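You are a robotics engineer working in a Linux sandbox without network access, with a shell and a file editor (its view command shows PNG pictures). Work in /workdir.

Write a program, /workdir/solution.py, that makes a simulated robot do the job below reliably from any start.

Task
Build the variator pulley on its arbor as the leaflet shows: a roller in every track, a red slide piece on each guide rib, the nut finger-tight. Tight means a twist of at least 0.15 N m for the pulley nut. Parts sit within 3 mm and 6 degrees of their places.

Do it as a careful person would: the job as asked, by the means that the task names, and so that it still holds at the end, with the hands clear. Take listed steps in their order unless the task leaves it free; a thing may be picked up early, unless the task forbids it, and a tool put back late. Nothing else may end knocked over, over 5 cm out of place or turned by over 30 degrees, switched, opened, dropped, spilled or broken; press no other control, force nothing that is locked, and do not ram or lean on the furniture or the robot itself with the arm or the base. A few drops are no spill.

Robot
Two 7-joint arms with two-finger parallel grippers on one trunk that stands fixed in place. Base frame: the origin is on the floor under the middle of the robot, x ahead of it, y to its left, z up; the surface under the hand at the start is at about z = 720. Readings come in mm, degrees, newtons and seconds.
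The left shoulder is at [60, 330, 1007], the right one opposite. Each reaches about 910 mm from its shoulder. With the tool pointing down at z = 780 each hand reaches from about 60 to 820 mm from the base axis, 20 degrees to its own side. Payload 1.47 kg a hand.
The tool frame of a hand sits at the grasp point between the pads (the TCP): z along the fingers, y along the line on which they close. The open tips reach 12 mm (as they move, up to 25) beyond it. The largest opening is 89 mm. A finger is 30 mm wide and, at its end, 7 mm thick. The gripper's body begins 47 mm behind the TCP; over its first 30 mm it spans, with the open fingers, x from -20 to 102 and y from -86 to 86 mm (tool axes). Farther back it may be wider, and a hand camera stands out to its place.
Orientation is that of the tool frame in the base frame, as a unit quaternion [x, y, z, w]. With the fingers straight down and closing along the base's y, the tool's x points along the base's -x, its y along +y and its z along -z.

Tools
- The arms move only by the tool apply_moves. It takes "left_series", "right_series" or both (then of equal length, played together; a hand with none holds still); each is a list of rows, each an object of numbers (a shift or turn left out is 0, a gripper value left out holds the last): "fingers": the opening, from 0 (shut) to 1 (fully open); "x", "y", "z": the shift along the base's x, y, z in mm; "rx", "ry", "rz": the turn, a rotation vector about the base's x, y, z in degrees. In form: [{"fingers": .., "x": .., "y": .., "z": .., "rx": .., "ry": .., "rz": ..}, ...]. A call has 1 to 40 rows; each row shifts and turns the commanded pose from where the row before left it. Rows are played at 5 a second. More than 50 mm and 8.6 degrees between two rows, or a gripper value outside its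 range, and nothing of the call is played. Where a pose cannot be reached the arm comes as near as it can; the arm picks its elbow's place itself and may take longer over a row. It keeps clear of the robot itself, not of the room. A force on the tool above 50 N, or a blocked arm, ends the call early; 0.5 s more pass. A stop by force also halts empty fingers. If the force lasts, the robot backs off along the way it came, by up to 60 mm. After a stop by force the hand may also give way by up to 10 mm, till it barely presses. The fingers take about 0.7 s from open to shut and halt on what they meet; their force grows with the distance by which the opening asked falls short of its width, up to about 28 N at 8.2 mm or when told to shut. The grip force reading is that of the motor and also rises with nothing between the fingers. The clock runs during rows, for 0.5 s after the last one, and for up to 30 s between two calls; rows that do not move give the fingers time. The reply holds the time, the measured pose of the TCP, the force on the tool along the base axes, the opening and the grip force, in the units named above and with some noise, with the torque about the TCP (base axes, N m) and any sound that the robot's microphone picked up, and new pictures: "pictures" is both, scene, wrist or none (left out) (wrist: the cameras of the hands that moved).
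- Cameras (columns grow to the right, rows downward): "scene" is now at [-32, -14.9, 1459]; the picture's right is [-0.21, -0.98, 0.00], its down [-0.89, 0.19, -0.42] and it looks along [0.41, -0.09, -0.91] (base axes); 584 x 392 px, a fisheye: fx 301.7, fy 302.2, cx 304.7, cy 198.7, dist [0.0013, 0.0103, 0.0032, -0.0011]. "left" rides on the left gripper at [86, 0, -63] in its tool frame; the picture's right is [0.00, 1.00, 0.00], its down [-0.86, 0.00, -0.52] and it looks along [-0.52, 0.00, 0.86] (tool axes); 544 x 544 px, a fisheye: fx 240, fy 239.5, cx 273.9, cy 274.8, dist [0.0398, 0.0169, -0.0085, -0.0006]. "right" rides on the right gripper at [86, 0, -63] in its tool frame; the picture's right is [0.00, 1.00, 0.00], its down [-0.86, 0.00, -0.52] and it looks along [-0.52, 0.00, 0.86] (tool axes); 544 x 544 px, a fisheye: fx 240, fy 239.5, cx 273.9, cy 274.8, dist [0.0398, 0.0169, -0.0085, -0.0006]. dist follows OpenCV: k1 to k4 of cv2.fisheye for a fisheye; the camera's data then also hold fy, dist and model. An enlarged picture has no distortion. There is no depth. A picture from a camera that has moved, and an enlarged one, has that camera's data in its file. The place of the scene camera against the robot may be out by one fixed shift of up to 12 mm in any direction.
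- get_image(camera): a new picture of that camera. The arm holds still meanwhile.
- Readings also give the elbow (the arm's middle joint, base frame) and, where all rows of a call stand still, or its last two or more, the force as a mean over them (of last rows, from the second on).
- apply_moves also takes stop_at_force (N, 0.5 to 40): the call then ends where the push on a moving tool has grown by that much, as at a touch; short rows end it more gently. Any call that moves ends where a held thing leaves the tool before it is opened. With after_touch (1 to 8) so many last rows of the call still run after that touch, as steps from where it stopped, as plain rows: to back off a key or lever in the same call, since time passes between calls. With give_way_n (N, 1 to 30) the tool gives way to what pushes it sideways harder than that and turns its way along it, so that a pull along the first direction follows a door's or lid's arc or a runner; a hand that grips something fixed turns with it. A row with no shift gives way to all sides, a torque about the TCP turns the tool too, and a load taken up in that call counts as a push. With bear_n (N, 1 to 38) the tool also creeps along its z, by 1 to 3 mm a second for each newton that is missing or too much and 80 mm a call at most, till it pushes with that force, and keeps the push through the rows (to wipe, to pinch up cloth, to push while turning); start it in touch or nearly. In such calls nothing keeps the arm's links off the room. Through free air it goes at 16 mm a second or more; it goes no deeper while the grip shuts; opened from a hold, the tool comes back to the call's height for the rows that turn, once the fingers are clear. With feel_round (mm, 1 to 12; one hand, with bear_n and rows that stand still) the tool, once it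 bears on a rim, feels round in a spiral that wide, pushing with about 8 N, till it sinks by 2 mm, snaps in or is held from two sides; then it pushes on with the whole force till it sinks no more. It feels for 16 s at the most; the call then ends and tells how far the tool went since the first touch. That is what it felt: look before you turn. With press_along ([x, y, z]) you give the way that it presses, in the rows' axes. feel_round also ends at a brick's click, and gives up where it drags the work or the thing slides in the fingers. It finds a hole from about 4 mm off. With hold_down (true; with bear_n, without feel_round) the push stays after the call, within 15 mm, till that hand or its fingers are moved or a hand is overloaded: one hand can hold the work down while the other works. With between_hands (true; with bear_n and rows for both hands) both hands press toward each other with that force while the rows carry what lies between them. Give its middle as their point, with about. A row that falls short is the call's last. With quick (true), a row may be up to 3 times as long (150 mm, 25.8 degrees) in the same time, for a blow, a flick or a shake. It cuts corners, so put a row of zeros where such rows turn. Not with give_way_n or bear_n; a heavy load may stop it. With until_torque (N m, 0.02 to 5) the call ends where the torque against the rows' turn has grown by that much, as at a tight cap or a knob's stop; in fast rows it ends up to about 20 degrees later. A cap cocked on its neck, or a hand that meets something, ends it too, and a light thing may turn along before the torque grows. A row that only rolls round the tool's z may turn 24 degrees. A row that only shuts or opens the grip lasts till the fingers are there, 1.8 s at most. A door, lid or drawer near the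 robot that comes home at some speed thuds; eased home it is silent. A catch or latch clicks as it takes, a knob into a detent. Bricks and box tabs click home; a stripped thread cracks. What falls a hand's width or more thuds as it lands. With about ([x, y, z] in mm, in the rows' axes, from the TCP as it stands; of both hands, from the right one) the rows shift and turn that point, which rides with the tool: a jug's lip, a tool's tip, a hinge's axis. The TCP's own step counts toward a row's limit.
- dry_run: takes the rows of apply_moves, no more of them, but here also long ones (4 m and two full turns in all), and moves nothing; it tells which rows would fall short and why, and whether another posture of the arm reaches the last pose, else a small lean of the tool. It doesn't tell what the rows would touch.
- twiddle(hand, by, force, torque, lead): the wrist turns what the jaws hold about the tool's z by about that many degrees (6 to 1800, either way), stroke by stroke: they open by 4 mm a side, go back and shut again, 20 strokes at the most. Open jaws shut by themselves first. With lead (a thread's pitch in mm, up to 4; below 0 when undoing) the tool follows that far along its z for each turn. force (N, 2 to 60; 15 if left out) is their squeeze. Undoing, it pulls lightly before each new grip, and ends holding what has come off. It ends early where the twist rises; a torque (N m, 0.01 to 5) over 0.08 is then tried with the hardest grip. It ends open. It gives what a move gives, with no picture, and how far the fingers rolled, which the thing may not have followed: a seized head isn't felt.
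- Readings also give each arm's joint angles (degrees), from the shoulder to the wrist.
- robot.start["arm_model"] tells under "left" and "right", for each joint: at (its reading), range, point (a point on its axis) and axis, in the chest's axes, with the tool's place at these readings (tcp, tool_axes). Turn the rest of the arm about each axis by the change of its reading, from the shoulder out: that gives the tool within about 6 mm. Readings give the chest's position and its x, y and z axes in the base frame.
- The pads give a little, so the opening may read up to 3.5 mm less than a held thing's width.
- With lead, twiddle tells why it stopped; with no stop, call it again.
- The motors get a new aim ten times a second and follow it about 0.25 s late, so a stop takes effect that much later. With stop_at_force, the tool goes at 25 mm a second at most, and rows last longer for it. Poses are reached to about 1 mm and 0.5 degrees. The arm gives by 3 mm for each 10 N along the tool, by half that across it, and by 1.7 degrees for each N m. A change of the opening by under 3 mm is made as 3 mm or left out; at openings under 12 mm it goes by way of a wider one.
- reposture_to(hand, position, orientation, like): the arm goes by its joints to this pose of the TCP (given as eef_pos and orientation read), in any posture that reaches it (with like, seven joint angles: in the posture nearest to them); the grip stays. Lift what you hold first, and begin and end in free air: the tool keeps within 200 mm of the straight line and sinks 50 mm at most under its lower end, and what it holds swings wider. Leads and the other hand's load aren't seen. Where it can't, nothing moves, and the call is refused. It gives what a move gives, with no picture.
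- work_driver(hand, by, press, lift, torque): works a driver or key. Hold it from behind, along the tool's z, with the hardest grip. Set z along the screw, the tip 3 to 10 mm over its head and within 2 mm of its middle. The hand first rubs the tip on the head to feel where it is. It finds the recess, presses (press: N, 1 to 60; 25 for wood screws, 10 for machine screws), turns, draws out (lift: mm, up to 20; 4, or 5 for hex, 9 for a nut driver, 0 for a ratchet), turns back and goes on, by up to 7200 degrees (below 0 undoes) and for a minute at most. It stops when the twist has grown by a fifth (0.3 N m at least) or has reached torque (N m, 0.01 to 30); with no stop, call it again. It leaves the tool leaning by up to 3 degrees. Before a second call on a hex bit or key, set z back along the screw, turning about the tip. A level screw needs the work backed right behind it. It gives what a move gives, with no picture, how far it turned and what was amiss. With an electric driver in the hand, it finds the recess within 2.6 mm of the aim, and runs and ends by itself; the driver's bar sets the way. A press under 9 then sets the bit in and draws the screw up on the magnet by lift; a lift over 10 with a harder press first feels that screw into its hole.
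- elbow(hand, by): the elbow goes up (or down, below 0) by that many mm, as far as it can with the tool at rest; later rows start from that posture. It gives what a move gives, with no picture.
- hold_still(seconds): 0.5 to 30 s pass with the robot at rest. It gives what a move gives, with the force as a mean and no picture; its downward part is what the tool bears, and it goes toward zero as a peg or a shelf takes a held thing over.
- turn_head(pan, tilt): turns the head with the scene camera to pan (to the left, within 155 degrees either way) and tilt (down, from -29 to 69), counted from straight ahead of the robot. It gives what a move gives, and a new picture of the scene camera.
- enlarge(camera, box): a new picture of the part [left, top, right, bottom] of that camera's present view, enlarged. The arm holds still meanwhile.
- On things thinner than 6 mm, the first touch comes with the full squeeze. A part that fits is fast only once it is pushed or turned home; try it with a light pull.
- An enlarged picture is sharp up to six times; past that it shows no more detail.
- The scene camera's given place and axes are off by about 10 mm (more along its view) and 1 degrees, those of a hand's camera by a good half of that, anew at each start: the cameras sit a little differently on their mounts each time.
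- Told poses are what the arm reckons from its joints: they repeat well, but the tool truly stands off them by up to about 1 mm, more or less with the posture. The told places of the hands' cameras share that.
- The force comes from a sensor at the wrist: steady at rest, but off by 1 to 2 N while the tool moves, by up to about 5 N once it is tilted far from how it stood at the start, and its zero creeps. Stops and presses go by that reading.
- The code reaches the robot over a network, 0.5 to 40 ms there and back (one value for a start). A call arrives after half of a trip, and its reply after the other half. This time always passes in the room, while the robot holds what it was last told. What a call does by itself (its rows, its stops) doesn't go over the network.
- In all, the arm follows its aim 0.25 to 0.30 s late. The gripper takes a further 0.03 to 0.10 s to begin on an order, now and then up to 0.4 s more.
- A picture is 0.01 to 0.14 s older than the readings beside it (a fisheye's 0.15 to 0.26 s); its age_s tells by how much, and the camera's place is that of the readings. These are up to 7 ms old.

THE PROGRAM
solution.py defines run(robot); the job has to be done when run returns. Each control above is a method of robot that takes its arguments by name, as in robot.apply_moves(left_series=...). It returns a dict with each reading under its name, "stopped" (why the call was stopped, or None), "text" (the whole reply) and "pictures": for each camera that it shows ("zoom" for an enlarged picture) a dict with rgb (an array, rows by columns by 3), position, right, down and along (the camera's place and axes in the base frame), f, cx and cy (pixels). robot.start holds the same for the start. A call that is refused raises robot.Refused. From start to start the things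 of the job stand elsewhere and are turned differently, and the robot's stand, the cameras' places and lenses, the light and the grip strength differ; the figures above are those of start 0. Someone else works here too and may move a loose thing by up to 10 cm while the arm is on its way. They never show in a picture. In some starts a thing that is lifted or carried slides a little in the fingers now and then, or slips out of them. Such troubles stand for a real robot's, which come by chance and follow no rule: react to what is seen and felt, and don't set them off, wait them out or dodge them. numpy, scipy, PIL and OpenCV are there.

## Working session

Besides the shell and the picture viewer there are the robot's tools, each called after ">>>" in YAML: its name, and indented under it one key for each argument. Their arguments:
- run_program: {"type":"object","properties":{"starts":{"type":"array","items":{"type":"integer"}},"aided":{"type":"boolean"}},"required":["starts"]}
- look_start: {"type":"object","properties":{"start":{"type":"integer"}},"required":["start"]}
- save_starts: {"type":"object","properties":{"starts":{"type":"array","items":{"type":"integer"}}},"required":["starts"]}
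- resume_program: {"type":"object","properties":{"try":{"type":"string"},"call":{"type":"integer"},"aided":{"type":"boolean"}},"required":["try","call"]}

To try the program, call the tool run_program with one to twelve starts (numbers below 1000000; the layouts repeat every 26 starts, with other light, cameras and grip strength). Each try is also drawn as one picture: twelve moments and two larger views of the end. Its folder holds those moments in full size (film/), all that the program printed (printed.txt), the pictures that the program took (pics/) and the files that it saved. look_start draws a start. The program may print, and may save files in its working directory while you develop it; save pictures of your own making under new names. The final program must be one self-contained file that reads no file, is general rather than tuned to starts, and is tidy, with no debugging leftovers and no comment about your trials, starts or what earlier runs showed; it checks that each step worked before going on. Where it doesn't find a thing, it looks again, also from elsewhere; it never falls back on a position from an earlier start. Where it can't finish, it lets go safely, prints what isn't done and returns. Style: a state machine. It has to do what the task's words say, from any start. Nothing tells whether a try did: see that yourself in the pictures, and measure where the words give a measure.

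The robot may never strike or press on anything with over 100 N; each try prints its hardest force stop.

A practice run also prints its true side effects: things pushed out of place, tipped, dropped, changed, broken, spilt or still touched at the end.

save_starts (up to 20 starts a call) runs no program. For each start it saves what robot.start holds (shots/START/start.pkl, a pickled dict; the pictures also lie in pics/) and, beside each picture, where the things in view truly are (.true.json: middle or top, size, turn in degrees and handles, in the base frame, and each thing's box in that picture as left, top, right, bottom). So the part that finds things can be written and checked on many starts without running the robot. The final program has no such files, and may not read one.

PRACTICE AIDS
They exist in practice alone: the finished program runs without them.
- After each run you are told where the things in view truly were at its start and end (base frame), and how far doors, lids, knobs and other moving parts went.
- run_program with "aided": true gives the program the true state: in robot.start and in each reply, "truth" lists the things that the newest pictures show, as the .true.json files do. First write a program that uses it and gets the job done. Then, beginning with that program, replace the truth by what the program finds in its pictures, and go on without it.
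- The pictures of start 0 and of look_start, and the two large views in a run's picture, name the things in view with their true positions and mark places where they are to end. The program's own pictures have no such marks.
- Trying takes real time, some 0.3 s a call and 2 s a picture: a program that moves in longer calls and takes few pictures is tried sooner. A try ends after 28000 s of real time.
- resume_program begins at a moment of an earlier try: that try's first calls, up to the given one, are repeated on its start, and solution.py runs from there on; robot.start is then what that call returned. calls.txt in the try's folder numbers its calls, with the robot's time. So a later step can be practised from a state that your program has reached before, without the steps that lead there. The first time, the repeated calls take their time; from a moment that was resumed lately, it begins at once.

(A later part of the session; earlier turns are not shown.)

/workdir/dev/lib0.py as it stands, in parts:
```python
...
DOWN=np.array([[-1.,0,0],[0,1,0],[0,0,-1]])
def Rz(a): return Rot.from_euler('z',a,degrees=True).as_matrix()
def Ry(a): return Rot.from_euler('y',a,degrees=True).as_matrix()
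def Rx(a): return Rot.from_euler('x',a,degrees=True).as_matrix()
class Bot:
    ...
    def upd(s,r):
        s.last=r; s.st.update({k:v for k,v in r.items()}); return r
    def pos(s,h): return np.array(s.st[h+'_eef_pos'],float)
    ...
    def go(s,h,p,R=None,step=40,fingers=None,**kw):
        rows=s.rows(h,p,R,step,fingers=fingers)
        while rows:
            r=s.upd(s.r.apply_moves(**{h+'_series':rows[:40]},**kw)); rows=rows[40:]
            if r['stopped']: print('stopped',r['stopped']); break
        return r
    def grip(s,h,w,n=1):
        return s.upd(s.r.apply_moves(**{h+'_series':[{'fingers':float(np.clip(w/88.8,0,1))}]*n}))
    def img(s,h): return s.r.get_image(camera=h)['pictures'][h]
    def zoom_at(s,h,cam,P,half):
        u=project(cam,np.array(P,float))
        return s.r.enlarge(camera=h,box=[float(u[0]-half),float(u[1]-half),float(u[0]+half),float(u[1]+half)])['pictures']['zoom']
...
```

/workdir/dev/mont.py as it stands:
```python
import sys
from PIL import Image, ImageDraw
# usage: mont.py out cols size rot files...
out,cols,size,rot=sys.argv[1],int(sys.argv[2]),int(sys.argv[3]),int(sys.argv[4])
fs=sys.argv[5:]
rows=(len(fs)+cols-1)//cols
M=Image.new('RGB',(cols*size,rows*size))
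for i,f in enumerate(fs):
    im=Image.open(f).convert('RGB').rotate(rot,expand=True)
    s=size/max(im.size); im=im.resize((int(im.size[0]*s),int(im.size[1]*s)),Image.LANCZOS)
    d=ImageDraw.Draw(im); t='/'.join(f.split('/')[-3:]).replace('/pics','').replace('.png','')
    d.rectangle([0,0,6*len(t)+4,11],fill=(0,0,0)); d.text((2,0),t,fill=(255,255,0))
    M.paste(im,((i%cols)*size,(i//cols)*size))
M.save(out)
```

View /tmp/m.png

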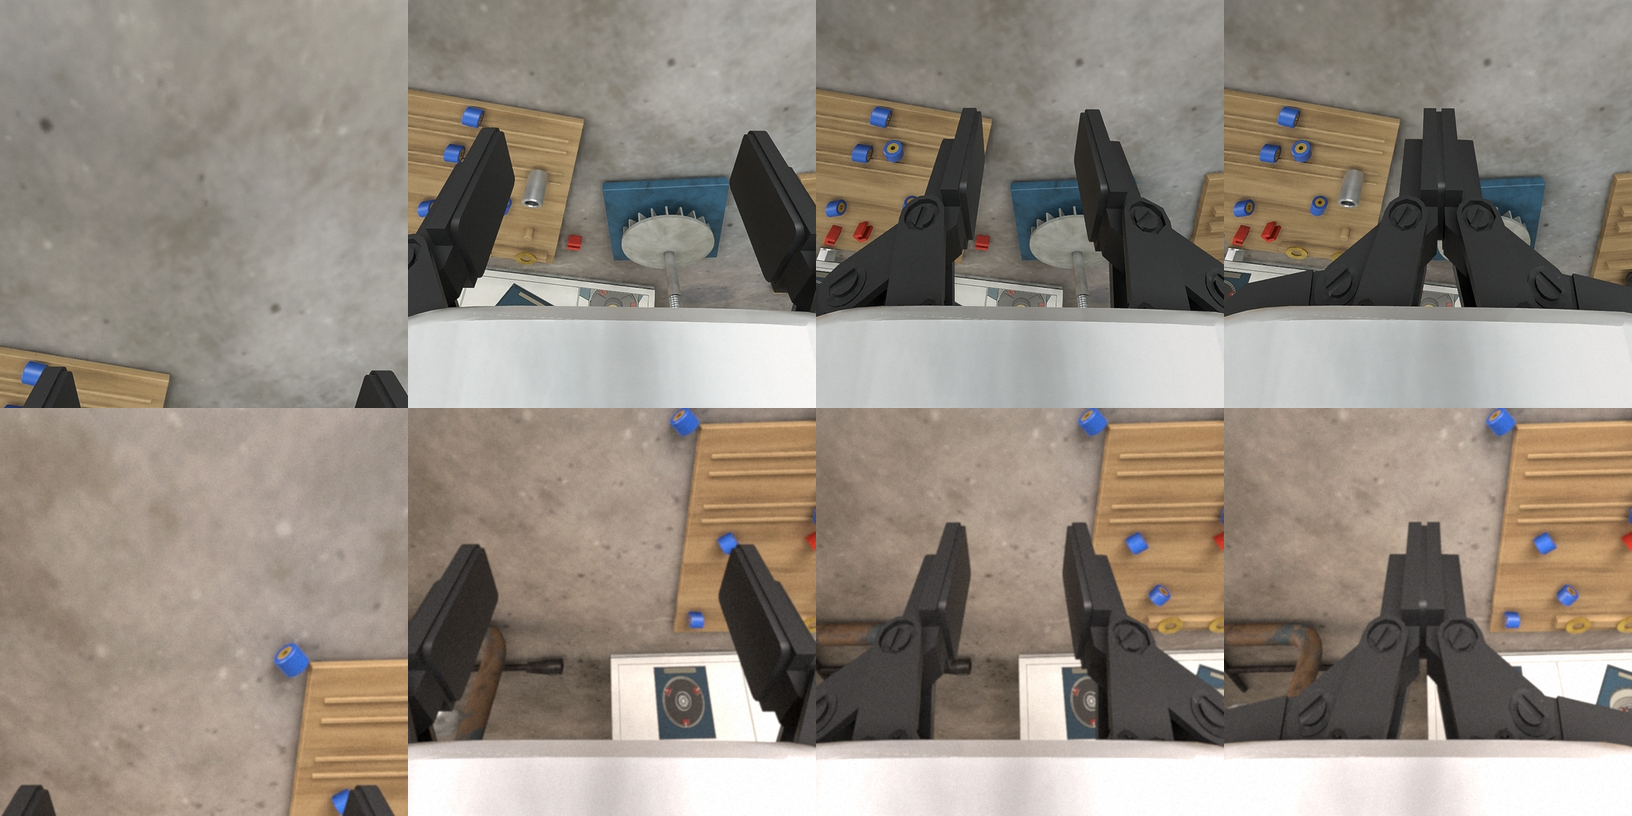

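```bash
cd /workdir; cat > dev/cal0.py <<'E'
import pickle,numpy as np,cv2,sys,time
from scipy.spatial.transform import Rotation as Rot
from scipy.optimize import least_squares
np.set_printoptions(precision=2,suppress=True,linewidth=200)
def camR(p):
    M=np.stack([p['right'],p['down'],p['along']],1); U,_,V=np.linalg.svd(M); return U@V
def corr(p,x):
    R=camR(p); return R@Rot.from_rotvec(np.radians(x[3:6])).as_matrix(), p['position']+R@x[:3]
def proj(p,x,P):
    R,c=corr(p,x); d=(P-c)@R
    f=p['f']*(1+x[7]/100)
    return np.stack([p['cx']+f*d[...,0]/d[...,2],p['cy']+f*d[...,1]/d[...,2]],-1)
def back(p,x,u,dv=None):
    R,c=corr(p,x); f=p['f']*(1+x[7]/100)
    if dv is not None: c=c+dv
    d=np.c_[(u[:,0]-p['cx'])/f,(u[:,1]-p['cy'])/f,np.ones(len(u))]@R.T
    return c+d*((720+x[6]-c[2])/d[:,2])[:,None]
def ortho(p,x,C,n=400,s=0.5):
    g=(np.arange(n)-n/2)*s
    P=np.stack([*np.meshgrid(C[0]+g,C[1]+g),np.full((n,n),720+x[6])],-1)
    u=proj(p,x,P).astype(np.float32)
    im=np.log(cv2.cvtColor(p['rgb'],cv2.COLOR_RGB2GRAY).astype(np.float32)+5)
    o=cv2.remap(im,u[...,0],u[...,1],cv2.INTER_LINEAR,borderValue=np.nan)
    o=cv2.GaussianBlur(o,(0,0),1.5)-cv2.GaussianBlur(o,(0,0),6)
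    return np.nan_to_num(o),np.isfinite(o),u
def match(a,b,sr,h=24):
    out=[]
    n=a[0].shape[0]
    for y in range(h+sr,n-h-sr,24):
        for x in range(h+sr,n-h-sr,24):
            if not a[1][y-h:y+h,x-h:x+h].all() or not b[1][y-h:y+h,x-h:x+h].all(): continue
            t=a[0][y-h:y+h,x-h:x+h]
            if np.abs(t).max()>0.45: continue
            r=cv2.matchTemplate(b[0][y-h-sr:y+h+sr,x-h-sr:x+h+sr],t,cv2.TM_CCOEFF_NORMED)
            j,i=np.unravel_index(r.argmax(),r.shape)
            if r[j,i]<0.7 or min(i,j)<1 or max(i,j)>=2*sr: continue
            dx=0.5*(r[j,i-1]-r[j,i+1])/(r[j,i-1]-2*r[j,i]+r[j,i+1]); dy=0.5*(r[j-1,i]-r[j+1,i])/(r[j-1,i]-2*r[j,i]+r[j+1,i])
            ub=cv2.getRectSubPix(np.ascontiguousarray(b[2][...,0]),(1,1),(x+i-sr+dx,y+j-sr+dy))[0,0],cv2.getRectSubPix(np.ascontiguousarray(b[2][...,1]),(1,1),(x+i-sr+dx,y+j-sr+dy))[0,0]
            out.append([*a[2][y,x],*ub])
    return np.array(out,float).reshape(-1,4)
def calib(V,C,free=8,verbose=True):
    x=np.zeros(8)
    for sr in (36,10,6):
        O=[ortho(p,x,C) for p in V]
        M={(i,j):match(O[i],O[j],sr) for i in range(len(V)) for j in range(i+1,len(V))}
        M={k:m for k,m in M.items() if len(m)>3}
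        def res(y,dv=None):
            x=np.r_[y[:free],np.zeros(8-free)]
            return np.concatenate([(back(V[i],x,m[:,:2],None if dv is None else dv[i])-back(V[j],x,m[:,2:],None if dv is None else dv[j]))[:,:2].ravel() for (i,j),m in M.items()])
        r=least_squares(res,x[:free],loss='cauchy',f_scale=0.3 if sr<20 else 2); x[:free]=r.x
    if verbose: print('x',x,'n',len(r.fun)//2,'med res',np.median(np.abs(r.fun)).round(3))
    def res2(y):
        dv=y[free:].reshape(-1,3); return np.r_[res(y,dv),0.3*dv.ravel()]
    r=least_squares(res2,np.r_[x[:free],np.zeros(3*len(V))],loss='cauchy',f_scale=0.15)
    if verbose: print('  with per-view shift',r.x[:free],'med',np.median(np.abs(r.fun)).round(3),'shift rms',r.x[free:].reshape(-1,3).std(0))
    return np.r_[r.x[:free],np.zeros(8-free)]
if __name__=='__main__':
  for s in (0,1,15):
    D=pickle.load(open(f'runs/008_start{s}/cal.pkl','rb'))
    for h,sg in (('right',-1),('left',1)):
        V=[d['pic'] for d in D if d['tag']=='cal' and d['h']==h]
        if s==0:
            print(np.array([Rot.from_quat(d['quat']).as_matrix().T@(d['pic']['position']-d['pos']) for d in D if d['h']==h and d['tag']!='fish']).T)
        print(s,h)
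        calib(V,[500,sg*150]); calib(V,[500,sg*150],7)
E
time python3 dev/cal0.py
```

```text
[[ 87.2   87.41  86.92  86.93  87.02  87.13  86.88  86.89  87.2   86.94  86.75  86.75  86.75  86.75  86.75  86.75]
 [  0.33   0.09   0.4    0.07  -0.01   0.13  -0.14   0.26   0.22  -0.05   0.47   0.47   0.47   0.47   0.47   0.47]
 [-63.5  -63.39 -63.63 -63.08 -63.61 -63.71 -63.67 -63.52 -63.09 -63.59 -63.45 -63.45 -63.45 -63.45 -63.45 -63.45]]
0 right
x [-4.26  1.1  -8.51 -0.05 -0.23 -0.75  0.23  0.29] n 6955 med res 0.166
  with per-view shift [-14.94  25.47 148.49  -0.03  -0.37  -0.53  73.35   0.34] med 0.0 shift rms [22.21 12.65 44.2 ]
x [-4.26  1.11 -8.56 -0.05 -0.24 -0.75  0.25  0.  ] n 6965 med res 0.166
  with per-view shift [-14.94  25.47 148.5   -0.02  -0.37  -0.54  73.35] med 0.0 shift rms [22.21 12.65 44.2 ]
[[ 86.25  86.23  86.06  85.72  86.28  85.81  85.97  86.1   86.    86.    86.15  86.15  86.15  86.15  86.15  86.15]
 [  0.11  -0.22   0.07  -0.09  -0.01   0.43  -0.22  -0.05  -0.14   0.2   -0.1    0.     0.    -0.1    0.     0.  ]
 [-63.04 -63.16 -62.78 -62.81 -63.   -63.17 -62.94 -62.67 -63.1  -62.59 -62.76 -62.76 -62.76 -62.76 -62.76 -62.76]]
0 left
x [ 3.43 -0.33  6.83  0.38  0.28  0.32 -0.43  1.65] n 5007 med res 0.449
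  with per-view shift [  1.19   4.23 220.52   0.38   0.1    0.67  -1.24   0.5 ] med 0.0 shift rms [19.19  2.17 44.35]
x [ 3.57 -0.26  6.2   0.39  0.27  0.41 -0.26  0.  ] n 5135 med res 0.445
  with per-view shift [  1.22   9.91 208.69   0.39   0.2    0.56  42.58] med 0.0 shift rms [18.75  2.25 44.44]
1 right
x [ 1.88 -0.13 -1.05  0.14  0.08  0.32 -0.54  0.42] n 5262 med res 0.223
  with per-view shift [-19.98  18.45 152.83   0.31   0.29  -0.02  67.69   0.41] med 0.0 shift rms [22.63 13.91 44.19]
x [ 1.9  -0.13 -1.17  0.14  0.08  0.34 -0.51  0.  ] n 5322 med res 0.223
  with per-view shift [  2.21   1.32 220.51   0.41   1.12  -0.81  -0.81] med 0.0 shift rms [16.24 10.17 44.56]
1 left
x [-1.11  4.49 -0.08 -0.22 -0.26 -0.2  -0.17 -0.59] n 5973 med res 0.153
  with per-view shift [ -0.41  35.55 170.77  -0.27  -0.15  -0.2   57.6    0.13] med 0.0 shift rms [20.38  9.62 44.33]
x [-1.09  4.45 -0.02 -0.22 -0.26 -0.2  -0.2   0.  ] n 5887 med res 0.153
  with per-view shift [ -0.54  -6.9  179.07  -0.26  -0.16  -0.19  30.53] med 0.0 shift rms [18.87 13.37 45.34]
15 right
x [ 0.97 -0.98 -5.22 -0.1   0.14 -0.1  -0.02  0.33] n 6030 med res 0.125
  with per-view shift [-18.68  16.99 156.11  -0.18  -0.13   0.06  62.51   0.79] med 0.0 shift rms [22.12 13.27 43.77]
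x [ 0.96 -0.99 -5.2  -0.1   0.14 -0.1   0.01  0.  ] n 6141 med res 0.126
  with per-view shift [-18.68  16.99 156.11  -0.16  -0.12   0.07  62.51] med 0.0 shift rms [22.12 13.27 43.77]
15 left
x [ 0.31  2.51 -2.93  0.01  0.4   0.05  0.62  0.32] n 5200 med res 0.259
  with per-view shift [  0.63   4.1  221.94   0.31   0.85  -0.08  -2.38   4.01] med 0.0 shift rms [19.15  2.16 44.3 ]
x [ 0.3   2.52 -3.06  0.01  0.4   0.04  0.64  0.  ] n 5313 med res 0.256
  with per-view shift [  0.63   4.1  221.95   0.34   0.79  -0.05  -2.38] med 0.0 shift rms [19.15  2.16 44.3 ]
real	2m20.056s
user	3m11.174s
sys	0m0.526s
```

```bash
cd /workdir
cat dev/lib0.py > solution.py; cat >> solution.py <<'E'
import pickle,time
def run(robot):
    b=Bot(robot); L=open('log.txt','w')
    def P(*a): print(*a,file=L,flush=True)
    h='right'
    b.go('left',[400,400,1000],DOWN)
    P(robot.dry_run(right_series=[{'x':100,'z':-200},{'x':400},{'rz':100}]))
    P(robot.dry_run(right_series=[{'x':100,'z':-200},{'rz':-180},{'ry':-70}]))
    r=b.go(h,[450,-200,800],DOWN)
    P('arrive',b.pos(h),r['right_orientation'])
    for i in range(3):
        r=b.upd(robot.hold_still(seconds=0.5)); P('hold',b.pos(h),r['right_orientation'],r['right_force'])
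    for d in [(0.3,0,0),(0.3,0,0),(0.3,0,0),(-0.3,0,0),(-0.3,0,0),(0,0.2,0),(0,0.2,0),(0,-0.4,0),(0,0,-0.5),(0,0,0.5),(0,0,0),(0,0,0),(20,0,0),(-20,0,0),(0,0,-30),(0,0,30),(0,0,0)]:
        r=b.upd(robot.apply_moves(right_series=[dict(zip('xyz',d))])); P(d,b.pos(h),r['right_orientation'],r['right_force'],r['clock'])
    # touch the table at several openings and tilts
    for w,tilt in ((88.8,0),(40,0),(15,0),(15,20),(15,-20),(15,-30)):
        b.go(h,[450,-200,765],Ry(tilt)@DOWN,fingers=w/88.8); b.grip(h,w)
        r=b.upd(robot.hold_still(seconds=0.5)); f0=np.array(r['right_force'])
        r=b.upd(robot.apply_moves(right_series=[{'z':-1}]*40,stop_at_force=3))
        P(w,tilt,b.pos(h),r['right_orientation'],np.round(r['right_force']-f0,1),r['stopped'],r['clock'])
        if w==88.8: P(r['text'])
        for i in range(4):
            r=b.upd(robot.apply_moves(right_series=[{'z':0.4},{},{}])); P('   ',b.pos(h),np.round(r['right_force']-f0,1))
        b.go(h,b.pos(h)+[0,0,15])
    # side views of the gripper
    b.go(h,[450,-100,850],DOWN,fingers=20/88.8)
    D=[]
    for R,p in ((Rz(-90)@Ry(-40)@DOWN,[450,100,900]),):
        r=b.go('left',p,R); P(b.pos('left'),r['left_joint angles'])
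        for yaw in (0,-45,-90):
            b.go(h,[450,-100,850],Rz(yaw)@DOWN); b.upd(robot.hold_still(seconds=0.5))
            cam=b.img('left')
            D.append(dict(pic=b.zoom_at('left',cam,[450,-100,900],110),pos=b.pos(h),quat=b.st['right_orientation']))
            D.append(dict(pic=b.zoom_at('left',cam,[450,-100,845],40),pos=b.pos(h),quat=b.st['right_orientation']))
    pickle.dump(D,open('side.pkl','wb'))
E
```

```text
(no output)
```

>>> run_program:
  starts: [0]

```text
start 0: the program ran to its end; ended at 113 s after 95 calls; force stops 0; side effects: none; picture: runs/009_start0/film.png
truly, at the start (base frame, mm): pulley arbor middle [721.0, -94.0, 769.0], turned 95.0 degrees; pulley washer middle [784.0, -261.0, 737.0], turned -102.0 degrees; pulley washer middle [773.0, -315.0, 737.0], turned -102.0 degrees; steel sleeve middle [639.0, -229.0, 745.0], turned 80.0 degrees; sliding pulley middle [663.0, 201.0, 746.0], turned -115.0 degrees; roller weight middle [597.0, -271.0, 738.0], turned 170.0 degrees; roller weight middle [540.0, -379.0, 728.0], turned -126.0 degrees; roller weight middle [602.0, -302.0, 736.0], turned -102.0 degrees; roller weight middle [687.0, -353.0, 736.0], turned 104.0 degrees; roller weight middle [558.0, -274.0, 736.0], turned -108.0 degrees; roller weight middle [680.0, -271.0, 736.0], turned 159.0 degrees; slide piece middle [768.0, -201.0, 725.0], turned 79.0 degrees; slide piece middle [730.0, -336.0, 736.0], turned 113.0 degrees; slide piece middle [739.0, -373.0, 736.0], turned 65.0 degrees; ramp plate middle [814.0, 148.0, 741.0], turned -80.0 degrees; pulley nut middle [788.0, -398.0, 732.0], turned 69.0 degrees
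truly, at the end (base frame, mm): pulley arbor middle [721.0, -94.0, 769.0], turned 95.0 degrees; pulley washer middle [784.0, -261.0, 737.0], turned -102.0 degrees; pulley washer middle [773.0, -315.0, 737.0], turned -102.0 degrees; steel sleeve middle [639.0, -229.0, 745.0], turned 80.0 degrees; sliding pulley middle [663.0, 201.0, 746.0], turned -115.0 degrees; roller weight middle [597.0, -271.0, 738.0], turned 170.0 degrees; roller weight middle [540.0, -379.0, 728.0], turned -126.0 degrees; roller weight middle [602.0, -302.0, 736.0], turned -102.0 degrees; roller weight middle [687.0, -353.0, 736.0], turned 104.0 degrees; roller weight middle [558.0, -274.0, 736.0], turned -108.0 degrees; roller weight middle [680.0, -271.0, 736.0], turned 159.0 degrees; slide piece middle [768.0, -201.0, 725.0], turned 79.0 degrees; slide piece middle [730.0, -336.0, 736.0], turned 113.0 degrees; slide piece middle [739.0, -373.0, 736.0], turned 65.0 degrees; ramp plate middle [814.0, 148.0, 741.0], turned -80.0 degrees; pulley nut middle [788.0, -398.0, 732.0], turned 69.0 degrees
```

```bash
cd /workdir; R=$(ls -d runs/* | tail -1); cat $R/log.txt;  python3 dev/mont.py /tmp/m.png 3 500 180 $(ls $R/pics/*zoom.png | awk 'NR%2==1')  $(ls $R/pics/*zoom.png | awk 'NR%2==0')
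```

```text
{'stopped': None, 'text': 'right hand would fall short: row 2, 3 (row 2: the arm is stretched; short by 166.0 mm and 0.0 degrees; no clear posture reaches the last pose from here)', 'right hand would fall short': 'row 2, 3 (row 2: the arm is stretched; short by 166.0 mm and 0.0 degrees; no clear posture reaches the last pose from here)', 'pictures': {}}
{'stopped': None, 'text': 'right hand would fall short: row 3 (row 3: joint 5 at its end (1 is at the shoulder); short by 0.0 mm and 3.0 degrees; another posture of the arm reaches the last pose)', 'right hand would fall short': 'row 3 (row 3: joint 5 at its end (1 is at the shoulder); short by 0.0 mm and 3.0 degrees; another posture of the arm reaches the last pose)', 'pictures': {}}
arrive [ 450.2 -199.8  799.8] [0.0, 1.0, -0.001, -0.002]
hold [ 449.8 -199.4  800. ] [0.0, 1.0, 0.001, 0.0] [-0.2, 0.1, 0.2]
hold [ 449.9 -199.4  800. ] [0.0, 1.0, 0.001, 0.0] [-0.1, 0.1, 0.1]
hold [ 449.9 -199.4  800. ] [0.0, 1.0, 0.001, 0.0] [-0.1, 0.2, 0.1]
(0.3, 0, 0) [ 449.9 -199.4  800. ] [0.0, 1.0, 0.001, 0.0] [-0.2, 0.1, 0.2] 8.4
(0.3, 0, 0) [ 450.7 -199.7  799.9] [0.0, 1.0, 0.001, 0.0] [-0.1, 0.1, 0.3] 9.2
(0.3, 0, 0) [ 450.7 -199.7  799.9] [0.0, 1.0, 0.001, 0.0] [-0.2, 0.1, 0.4] 10.0
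(-0.3, 0, 0) [ 450.8 -199.7  799.9] [0.0, 1.0, 0.001, 0.0] [-0.3, 0.1, 0.4] 10.7
(-0.3, 0, 0) [ 450.  -199.6  800. ] [0.0, 1.0, 0.001, 0.0] [-0.1, 0.0, 0.2] 11.5
(0, 0.2, 0) [ 450.  -199.6  800. ] [0.0, 1.0, 0.001, 0.0] [-0.2, 0.1, 0.3] 12.2
(0, 0.2, 0) [ 450.  -198.5  800.1] [0.0, 1.0, 0.001, 0.0] [-0.3, -0.1, 0.1] 13.0
(0, -0.4, 0) [ 449.9 -199.6  800. ] [0.0, 1.0, 0.001, 0.0] [-0.2, 0.4, 0.1] 13.8
(0, 0, -0.5) [ 449.8 -199.5  799.9] [0.0, 1.0, 0.001, 0.0] [-0.2, 0.2, 0.1] 14.5
(0, 0, 0.5) [ 449.9 -199.5  799.9] [0.0, 1.0, 0.001, 0.0] [-0.2, 0.4, 0.1] 15.3
(0, 0, 0) [ 449.8 -199.5  799.9] [0.0, 1.0, 0.001, 0.0] [-0.2, 0.5, 0.1] 16.1
(0, 0, 0) [ 449.8 -199.5  799.9] [0.0, 1.0, 0.001, 0.0] [-0.1, 0.3, 0.0] 16.8
(20, 0, 0) [ 469.8 -199.5  799.6] [0.0, 1.0, 0.001, -0.001] [-0.1, 0.2, 0.1] 17.6
(-20, 0, 0) [ 450.3 -200.1  800.1] [0.0, 1.0, 0.0, 0.001] [-0.1, 0.3, 0.4] 18.3
(0, 0, -30) [ 450.2 -198.6  770.1] [-0.001, 1.0, 0.0, -0.001] [0.0, 0.2, 0.3] 19.1
(0, 0, 30) [ 450.5 -200.1  799.9] [0.0, 1.0, 0.001, 0.001] [-0.3, -0.2, 0.1] 19.9
(0, 0, 0) [ 450.3 -199.8  799.6] [0.0, 1.0, 0.001, 0.0] [-0.3, 0.0, 0.1] 20.6
88.8 0 [ 450.4 -199.6  732.1] [0.0, 1.0, 0.0, 0.0] [ 0.4 -0.5  1.4] stopped in row 35 (right hand): the force on the tool changed by as much as was asked; the commanded pose now lies on the row's line, as far along as the tool got 30.8
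clock: 30.8
left_eef_pos: [399.5, 400.6, 999.7]
left_orientation: [-0.002, 1.0, -0.001, 0.0]
left_force: [0.6, 0.0, 0.1]
left_wrist_torque: [0.0, 0.08, 0.01]
left_grip_width: 88.8
left_grasp_force: 0.1
left_joint angles: [29.1, -31.1, -34.1, 135.1, -17.6, 72.3, -175.3]
left_elbow: [-26.1, 411.0, 1280.0]
right_eef_pos: [450.4, -199.6, 732.1]
right_orientation: [0.0, 1.0, 0.0, 0.0]
right_force: [0.3, -0.4, 1.6]
right_wrist_torque: [0.07, 0.0, -0.02]
right_grip_width: 88.8
right_grasp_force: 0.2
right_joint angles: [130.5, -42.3, -116.3, 135.7, -63.3, 42.4, -117.6]
right_elbow: [234.9, -463.2, 1208.0]
right joints allow a turn about the tool's z of: [320.0, -60.0]
chest position: [0.1, 0.2, 1007.0]
chest axes: [[1.0, 0.0, 0.0], [0.0, 1.0, 0.0], [0.0, 0.0, 1.0]]
head pan, tilt: [-12.0, 65.3]
stopped in row 35 (right hand): the force on the tool changed by as much as was asked; the commanded pose now lies on the row's line, as far along as the tool got
    [ 450.4 -199.5  732.1] [ 0.8 -0.4  1.4]
    [ 450.2 -199.6  733.1] [-0.2  0.   0. ]
    [ 450.2 -199.6  733.1] [0.  0.1 0. ]
    [ 450.2 -199.6  733.1] [-0.1  0.   0.1]
40 0 [ 450.2 -200.   744.1] [-0.001, 1.0, -0.004, -0.001] [ 0.3 -0.4  0.6] stopped in row 22 (right hand): the force on the tool changed by as much as was asked; the commanded pose now lies on the row's line, as far along as the tool got 43.7
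    [ 450.2 -200.   744.1] [ 0.2 -0.3  0.3]
    [ 450.  -200.   745.2] [ 0.1 -0.2  0.5]
    [ 450.  -200.   745.2] [ 0.1 -0.2  0.3]
    [ 450.  -200.   745.2] [ 0.1 -0.2  0.2]
15 0 [ 450.8 -199.7  745.2] [-0.001, 1.0, 0.001, 0.0] [-0.1 -0.2  0.1] stopped in row 22 (right hand): the force on the tool changed by as much as was asked; the commanded pose now lies on the row's line, as far along as the tool got 56.7
    [ 450.9 -199.7  745.2] [-0.1 -0.3  0.1]
    [ 450.8 -199.9  745.9] [0. 0. 0.]
    [ 450.8 -199.9  745.9] [-0.1  0.1  0.2]
    [ 450.8 -199.9  745.9] [ 0.  -0.1  0.2]
15 20 [ 450.4 -200.   748.5] [0.002, 0.985, 0.002, -0.172] [-0.1  0.1  0.5] stopped in row 19 (right hand): the force on the tool changed by as much as was asked; the commanded pose now lies on the row's line, as far along as the tool got 69.4
    [ 450.5 -200.   748.5] [-0.2 -0.1  0.3]
    [ 450.3 -200.1  749.5] [-0.1 -0.1 -0.1]
    [ 450.3 -200.1  749.5] [ 0.  -0.1  0. ]
    [ 450.4 -200.1  749.5] [ 0.  -0.1  0. ]
15 -20 [ 449.8 -200.   748.6] [-0.002, 0.985, -0.001, 0.173] [ 0.  -0.2  0.9] stopped in row 18 (right hand): the force on the tool changed by as much as was asked; the commanded pose now lies on the row's line, as far along as the tool got 82.6
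    [ 449.8 -200.   748.6] [ 0.  -0.2  0.3]
    [ 449.6 -199.8  749.5] [ 0.3  0.  -0.1]
    [ 449.6 -199.8  749.5] [ 0.3  0.1 -0.2]
    [ 449.6 -199.8  749.5] [ 0.3  0.1 -0.2]
15 -30 [ 450.8 -199.6  749.3] [0.003, 0.966, 0.002, 0.258] [0.  0.  0.5] stopped in row 18 (right hand): the force on the tool changed by as much as was asked; the commanded pose now lies on the row's line, as far along as the tool got 94.9
    [ 450.8 -199.6  749.3] [0.3 0.  0.4]
    [ 450.3 -199.5  749.6] [ 0.2 -0.2  0.2]
    [ 450.4 -199.5  750.6] [ 0.2 -0.3  0.1]
    [ 450.4 -199.5  750.6] [ 0.2 -0.1  0.1]
[435.  189.3 930.7] [107.3, -115.6, -63.1, 141.6, -80.7, 97.3, -175.3]
```

View /tmp/m.png

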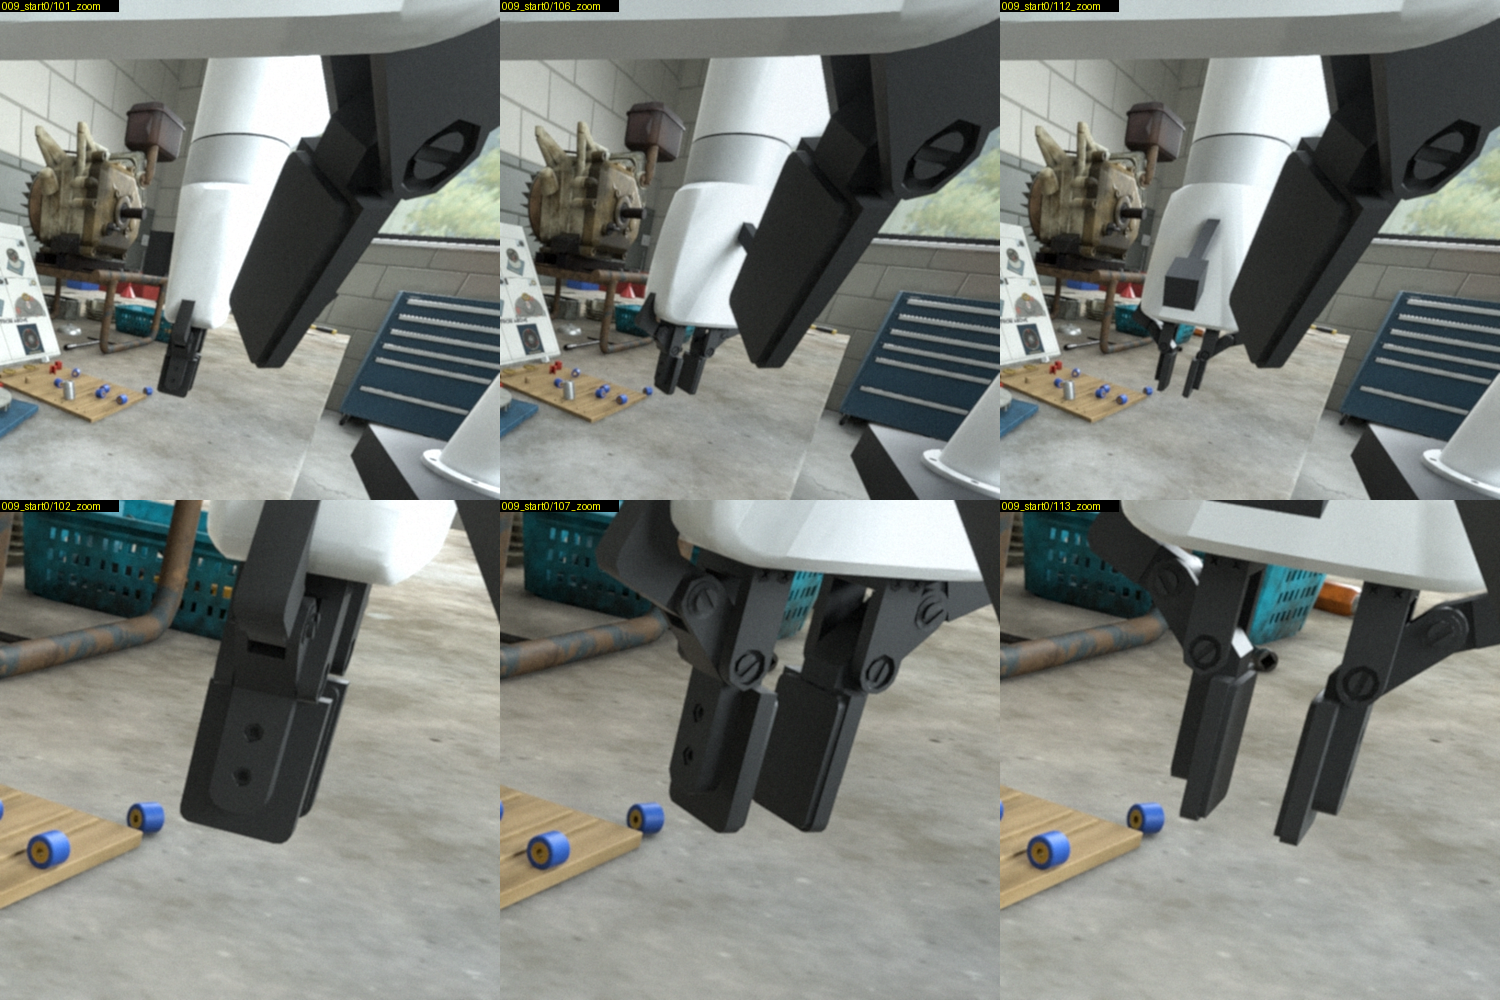

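```bash
cd /workdir
cat dev/lib0.py > solution.py; cat >> solution.py <<'E'
import pickle,time
def run(robot):
    b=Bot(robot); L=open('log.txt','w')
    def P(*a): print(*a,file=L,flush=True)
    h='right'
    b.go('left',[400,450,1000],Rz(45)@DOWN)
    T=[]
    def mv(p,R,name=''):
        rows=b.rows(h,p,R); q0=b.st[h+'_joint angles']
        r=b.upd(robot.apply_moves(right_series=rows)); T.append((q0,rows,r[h+'_joint angles'],b.pos(h),r[h+'_orientation']))
        P(name,np.round(p),b.pos(h),r[h+'_joint angles'],r[h+'_elbow'],r['clock'],len(rows),r['stopped'])
    for tgt,yaw in (([500,-200,800],-30),([700,-150,850],-100),([620,0,850],-170)):
        tgt=np.array(tgt,float)
        mv(tgt+[0,0,20],Rz(yaw)@DOWN)
        b.upd(robot.apply_moves(right_series=[{'z':-10},{'z':-10}]))
        for i in range(5):
            e=b.pos(h)-tgt; P('  e',np.round(e,1),b.st[h+'_orientation'])
            b.upd(robot.apply_moves(right_series=[{'x':-e[0],'y':-e[1],'z':3-e[2]},{},{'z':-1.5},{'z':-1.5}]))
        for i in range(6):
            e=b.pos(h)-tgt; P('  d',np.round(e,1),b.st[h+'_orientation'])
            b.upd(robot.apply_moves(right_series=[{'z':-1},{'z':-1}]))
    for p,R in (([500,-300,900],Rz(-90)@DOWN),([760,-300,830],Rz(-90)@DOWN),([500,0,850],Rz(-180)@DOWN),([500,0,850],Ry(-35)@Rz(-180)@DOWN),([500,0,850],Ry(-70)@Rz(-180)@DOWN),([500,-100,850],Rz(-180)@DOWN),
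        ([500,-100,850],Rz(-270)@DOWN),([500,-100,850],Rx(70)@Rz(-270)@DOWN),([500,-100,850],Rz(-270)@DOWN),([450,-300,900],Rz(-150)@DOWN),([447,-358,1008],Rz(-20)@DOWN),
        ([780,-100,850],Ry(-20)@Rz(-20)@DOWN),([600,100,850],Rz(-20)@DOWN),([447,-358,1008],Rz(-20)@DOWN),([450,-200,800],Rz(-20)@DOWN),([447,-358,1008],Rz(-20)@DOWN)):
        mv(np.array(p,float),R)
    for i in range(3):
        r=b.upd(robot.hold_still(seconds=2)); P(r[h+'_joint angles'])
    r=b.upd(robot.reposture_to(hand=h,position=[500,-200,950],orientation=list(Rot.from_matrix(Rz(-180)@DOWN).as_quat()),like=[20,-20,0,110,0,70,0]))
    P(r['text'])
    mv(np.array([500,-200,800.]),Rz(-180)@DOWN); mv(np.array([700,-100,850.]),Rz(-180)@DOWN); mv(np.array([500,-200,950.]),Rz(-180)@DOWN)
    pickle.dump(T,open('moves.pkl','wb'))
E
```

```text
(no output)
```

>>> run_program:
  starts: [16]

```text
start 16: the program ran to its end; ended at 109 s after 63 calls; force stops 0; side effects: none; picture: runs/010_start16/film.png
truly, at the start (base frame, mm): pulley arbor middle [585.0, 55.0, 769.0], turned -19.0 degrees; pulley washer middle [712.0, -92.0, 737.0], turned -87.0 degrees; pulley washer middle [714.0, -147.0, 737.0], turned -87.0 degrees; steel sleeve middle [633.0, -202.0, 743.0], turned -116.0 degrees; sliding pulley middle [450.0, 267.0, 739.0], turned -95.0 degrees; roller weight middle [491.0, -157.0, 736.0], turned 96.0 degrees; roller weight middle [616.0, -119.0, 736.0], turned 8.0 degrees; roller weight middle [612.0, -157.0, 736.0], turned 88.0 degrees; roller weight middle [687.0, 13.0, 728.0], turned -166.0 degrees; roller weight middle [493.0, -187.0, 736.0], turned 34.0 degrees; roller weight middle [752.0, -132.0, 728.0], turned 10.0 degrees; slide piece middle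 [521.0, -244.0, 736.0], turned -3.0 degrees; slide piece middle [540.0, -73.0, 736.0], turned 52.0 degrees; slide piece middle [594.0, -74.0, 736.0], turned -161.0 degrees; ramp plate middle [658.0, 280.0, 741.0], turned -82.0 degrees; pulley nut middle [704.0, -219.0, 734.0], turned -136.0 degrees
truly, at the end (base frame, mm): pulley arbor middle [585.0, 55.0, 769.0], turned -19.0 degrees; pulley washer middle [712.0, -92.0, 737.0], turned -87.0 degrees; pulley washer middle [714.0, -147.0, 737.0], turned -87.0 degrees; steel sleeve middle [633.0, -202.0, 743.0], turned -116.0 degrees; sliding pulley middle [450.0, 267.0, 739.0], turned -95.0 degrees; roller weight middle [491.0, -157.0, 736.0], turned 96.0 degrees; roller weight middle [616.0, -119.0, 736.0], turned 8.0 degrees; roller weight middle [612.0, -157.0, 736.0], turned 88.0 degrees; roller weight middle [687.0, 13.0, 728.0], turned -166.0 degrees; roller weight middle [493.0, -187.0, 736.0], turned 34.0 degrees; roller weight middle [752.0, -132.0, 728.0], turned 10.0 degrees; slide piece middle [521.0, -244.0, 736.0], turned -3.0 degrees; slide piece middle [540.0, -73.0, 736.0], turned 52.0 degrees; slide piece middle [594.0, -74.0, 736.0], turned -161.0 degrees; ramp plate middle [658.0, 280.0, 741.0], turned -82.0 degrees; pulley nut middle [704.0, -219.0, 734.0], turned -136.0 degrees
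```

```bash
cd /workdir; R=$(ls -d runs/* | tail -1); grep -v "^left\|chest\|head" $R/log.txt
```

```text
 [ 500. -200.  820.] [ 500.6 -199.8  820.3] [64.6, 16.8, -48.6, 129.3, 18.9, 41.2, -147.3] [145.9, -240.0, 1277.1] 4.5 7 None
  e [-0.2 -0.2 -0.2] [0.258, 0.966, -0.002, 0.001]
  e [-0.2  0.9  0.1] [0.258, 0.966, -0.002, 0.001]
  e [-0.1 -0.5  0.2] [0.257, 0.966, -0.002, 0.001]
  e [-0.2  0.4  0.3] [0.258, 0.966, -0.002, 0.001]
  e [ 0.5 -0.2 -0.4] [0.258, 0.966, -0.002, 0.001]
  d [0.3 0.1 0.3] [0.257, 0.966, -0.002, 0.001]
  d [ 0.   0.2 -1.8] [0.258, 0.966, -0.002, 0.001]
  d [ 0.3  0.1 -3.9] [0.258, 0.966, -0.002, 0.001]
  d [ 0.4 -0.1 -6.1] [0.258, 0.966, -0.002, 0.001]
  d [ 0.2  0.3 -7.9] [0.258, 0.966, -0.002, 0.001]
  d [  0.5   0.3 -10.1] [0.258, 0.966, -0.002, 0.001]
 [ 700. -150.  870.] [ 700.9 -150.2  869.7] [42.4, 54.4, -47.6, 66.0, 38.6, 74.7, -82.0] [276.9, -183.8, 1149.0] 20.8 10 None
  e [ 1.1 -0.5 -0.5] [0.766, 0.643, 0.001, 0.0]
  e [0.  0.4 0.8] [0.765, 0.643, 0.001, 0.0]
  e [ 0.   0.1 -0.5] [0.765, 0.644, 0.001, 0.0]
  e [ 0.2 -0.1 -0.2] [0.765, 0.644, 0.001, 0.0]
  e [-0.2  0.   0.4] [0.765, 0.644, 0.001, 0.0]
  d [-0.1 -0.1 -0.3] [0.765, 0.644, 0.001, 0.0]
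  d [ 0.1 -0.1 -2.6] [0.765, 0.644, 0.001, 0.0]
  d [ 0.3  0.  -4.6] [0.765, 0.644, 0.001, -0.001]
  d [-0.9 -0.2 -6.2] [0.765, 0.644, 0.001, -0.001]
  d [-0.3  0.  -8. ] [0.765, 0.644, 0.001, 0.0]
  d [ -0.2  -0.2 -10.1] [0.765, 0.643, 0.001, -0.001]
 [620.   0. 870.] [ 6.201e+02 -3.000e-01  8.695e+02] [64.5, 55.8, -57.8, 72.1, 46.1, 75.7, -1.2] [211.0, -115.9, 1149.2] 37.1 10 None
  e [-0.5 -0.1  0.6] [0.996, 0.085, 0.0, 0.0]
  e [ 0.1 -0.3 -0.4] [0.996, 0.085, 0.0, 0.0]
  e [ 0.3 -0.3  0. ] [0.996, 0.085, 0.0, 0.0]
  e [-0.6  1.1 -0.4] [0.996, 0.085, 0.0, 0.0]
  e [ 0.5 -0.9 -0.1] [0.996, 0.085, 0.0, 0.0]
  d [ 0.3  0.4 -0.4] [0.996, 0.085, 0.0, 0.0]
  d [ 0.2  0.4 -1.7] [0.996, 0.085, 0.0, 0.0]
  d [ 0.6  0.5 -3.9] [0.996, 0.085, 0.0, 0.0]
  d [ 0.6  0.5 -5.8] [0.996, 0.085, 0.0, 0.0]
  d [-0.6  0.7 -8. ] [0.996, 0.085, 0.0, 0.0]
  d [ -0.3   0.5 -10. ] [0.996, 0.085, 0.0, 0.0]
 [ 500. -300.  900.] [ 499.4 -299.6  900.2] [99.5, 7.5, -97.0, 129.5, 9.9, 51.6, -93.9] [106.0, -289.9, 1297.9] 53.7 11 None
 [ 760. -300.  830.] [ 760.6 -299.8  831.4] [21.2, 65.4, -44.6, 49.0, 40.5, 77.5, -101.4] [335.9, -262.0, 1095.0] 55.8 7 None
 [500.   0. 850.] [501.1  -1.2 849.9] [92.5, 47.0, -69.4, 104.2, 48.9, 65.0, 6.3] [99.0, -101.1, 1193.0] 58.8 12 None
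 [500.   0. 850.] [4.993e+02 2.000e-01 8.506e+02] [117.0, 53.8, -73.7, 127.0, 63.1, 22.8, 5.0] [-6.1, -88.9, 1168.1] 60.3 5 None
 [500.   0. 850.] [499.5   0.  849.2] [107.1, 58.4, -46.6, 128.8, 73.4, -31.9, 8.2] [17.9, -62.0, 1130.1] 61.9 5 None
 [ 500. -100.  850.] [500.9 -98.9 851. ] [93.0, 39.1, -73.7, 116.9, 44.5, 59.4, -3.1] [99.9, -131.1, 1224.8] 64.5 10 None
 [ 500. -100.  850.] [ 499.7 -100.6  849.2] [97.0, 54.1, -83.5, 115.8, 58.4, 70.2, 79.2] [81.9, -84.0, 1174.0] 67.7 13 None
 [ 500. -100.  850.] [498.9 -99.2 850.9] [53.5, 38.1, -56.2, 127.2, 98.5, 97.9, 31.4] [216.0, -192.1, 1219.0] 70.2 10 None
 [ 500. -100.  850.] [ 500.7 -100.6  849.8] [96.7, 51.8, -82.2, 116.2, 56.8, 68.0, 80.1] [84.0, -90.9, 1183.0] 72.8 10 None
 [ 450. -300.  900.] [ 449.4 -299.8  900.4] [117.1, 23.9, -115.6, 138.4, 26.2, 55.3, -46.6] [58.0, -220.9, 1284.1] 76.8 17 None
 [ 447. -358. 1008.] [ 447.7 -356.8 1008.1] [139.2, 20.6, -147.9, 127.5, 11.8, 70.5, -174.0] [31.8, -269.0, 1297.0] 81.0 18 None
 [ 780. -100.  850.] [ 780.2 -100.3  850. ] [175.5, -61.6, -134.6, 61.1, -55.2, 56.7, -117.4] [337.1, -314.0, 1113.8] 84.1 12 None
 [600. 100. 850.] [682.5   7.4 850.6] [175.5, -81.1, -90.1, 61.3, -90.0, 89.4, -103.1] [353.3, -299.9, 1052.0] 85.6 7 None
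 [ 447. -358. 1008.] [ 446.3 -358.  1006.8] [100.5, -81.6, -54.8, 121.3, -62.8, 113.9, -109.5] [154.0, -603.0, 1080.0] 88.6 12 None
 [ 450. -200.  800.] [ 450.3 -199.7  800.7] [117.1, -88.9, -83.8, 133.3, -84.8, 94.0, -89.4] [240.2, -566.7, 1017.9] 90.6 7 None
 [ 447. -358. 1008.] [ 447.4 -357.  1008.6] [101.0, -81.1, -54.9, 120.5, -62.3, 114.3, -109.7] [157.0, -601.0, 1081.9] 92.5 7 None
[100.9, -81.1, -55.0, 120.7, -62.4, 114.3, -109.7]
[100.9, -81.1, -55.0, 120.7, -62.4, 114.3, -109.7]
[100.9, -81.1, -55.0, 120.7, -62.4, 114.3, -109.7]
clock: 103.3
right_eef_pos: [499.7, -200.5, 949.5]
right_orientation: [1.0, 0.0, -0.003, -0.001]
right_force: [-0.1, -0.1, 0.7]
right_wrist_torque: [0.01, -0.02, 0.01]
right_grip_width: 88.8
right_grasp_force: 0.0
right_joint angles: [18.2, -0.9, -1.9, 120.8, 0.1, 60.3, 16.3]
right_elbow: [106.1, -317.1, 1301.2]
 [ 500. -200.  800.] [ 500.  -199.7  799.5] [17.9, 13.6, -1.4, 130.7, 0.7, 35.6, 16.0] [175.1, -294.0, 1278.9] 104.7 4 None
 [ 700. -100.  850.] [ 700.3 -100.3  850.7] [19.1, 49.9, 1.5, 62.5, -1.8, 67.6, 20.7] [302.9, -244.9, 1156.0] 106.5 6 None
 [ 500. -200.  950.] [ 499.9 -200.   949.5] [15.2, -1.0, 1.3, 121.1, 0.1, 59.9, 16.4] [105.0, -317.1, 1300.8] 108.7 7 None
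```

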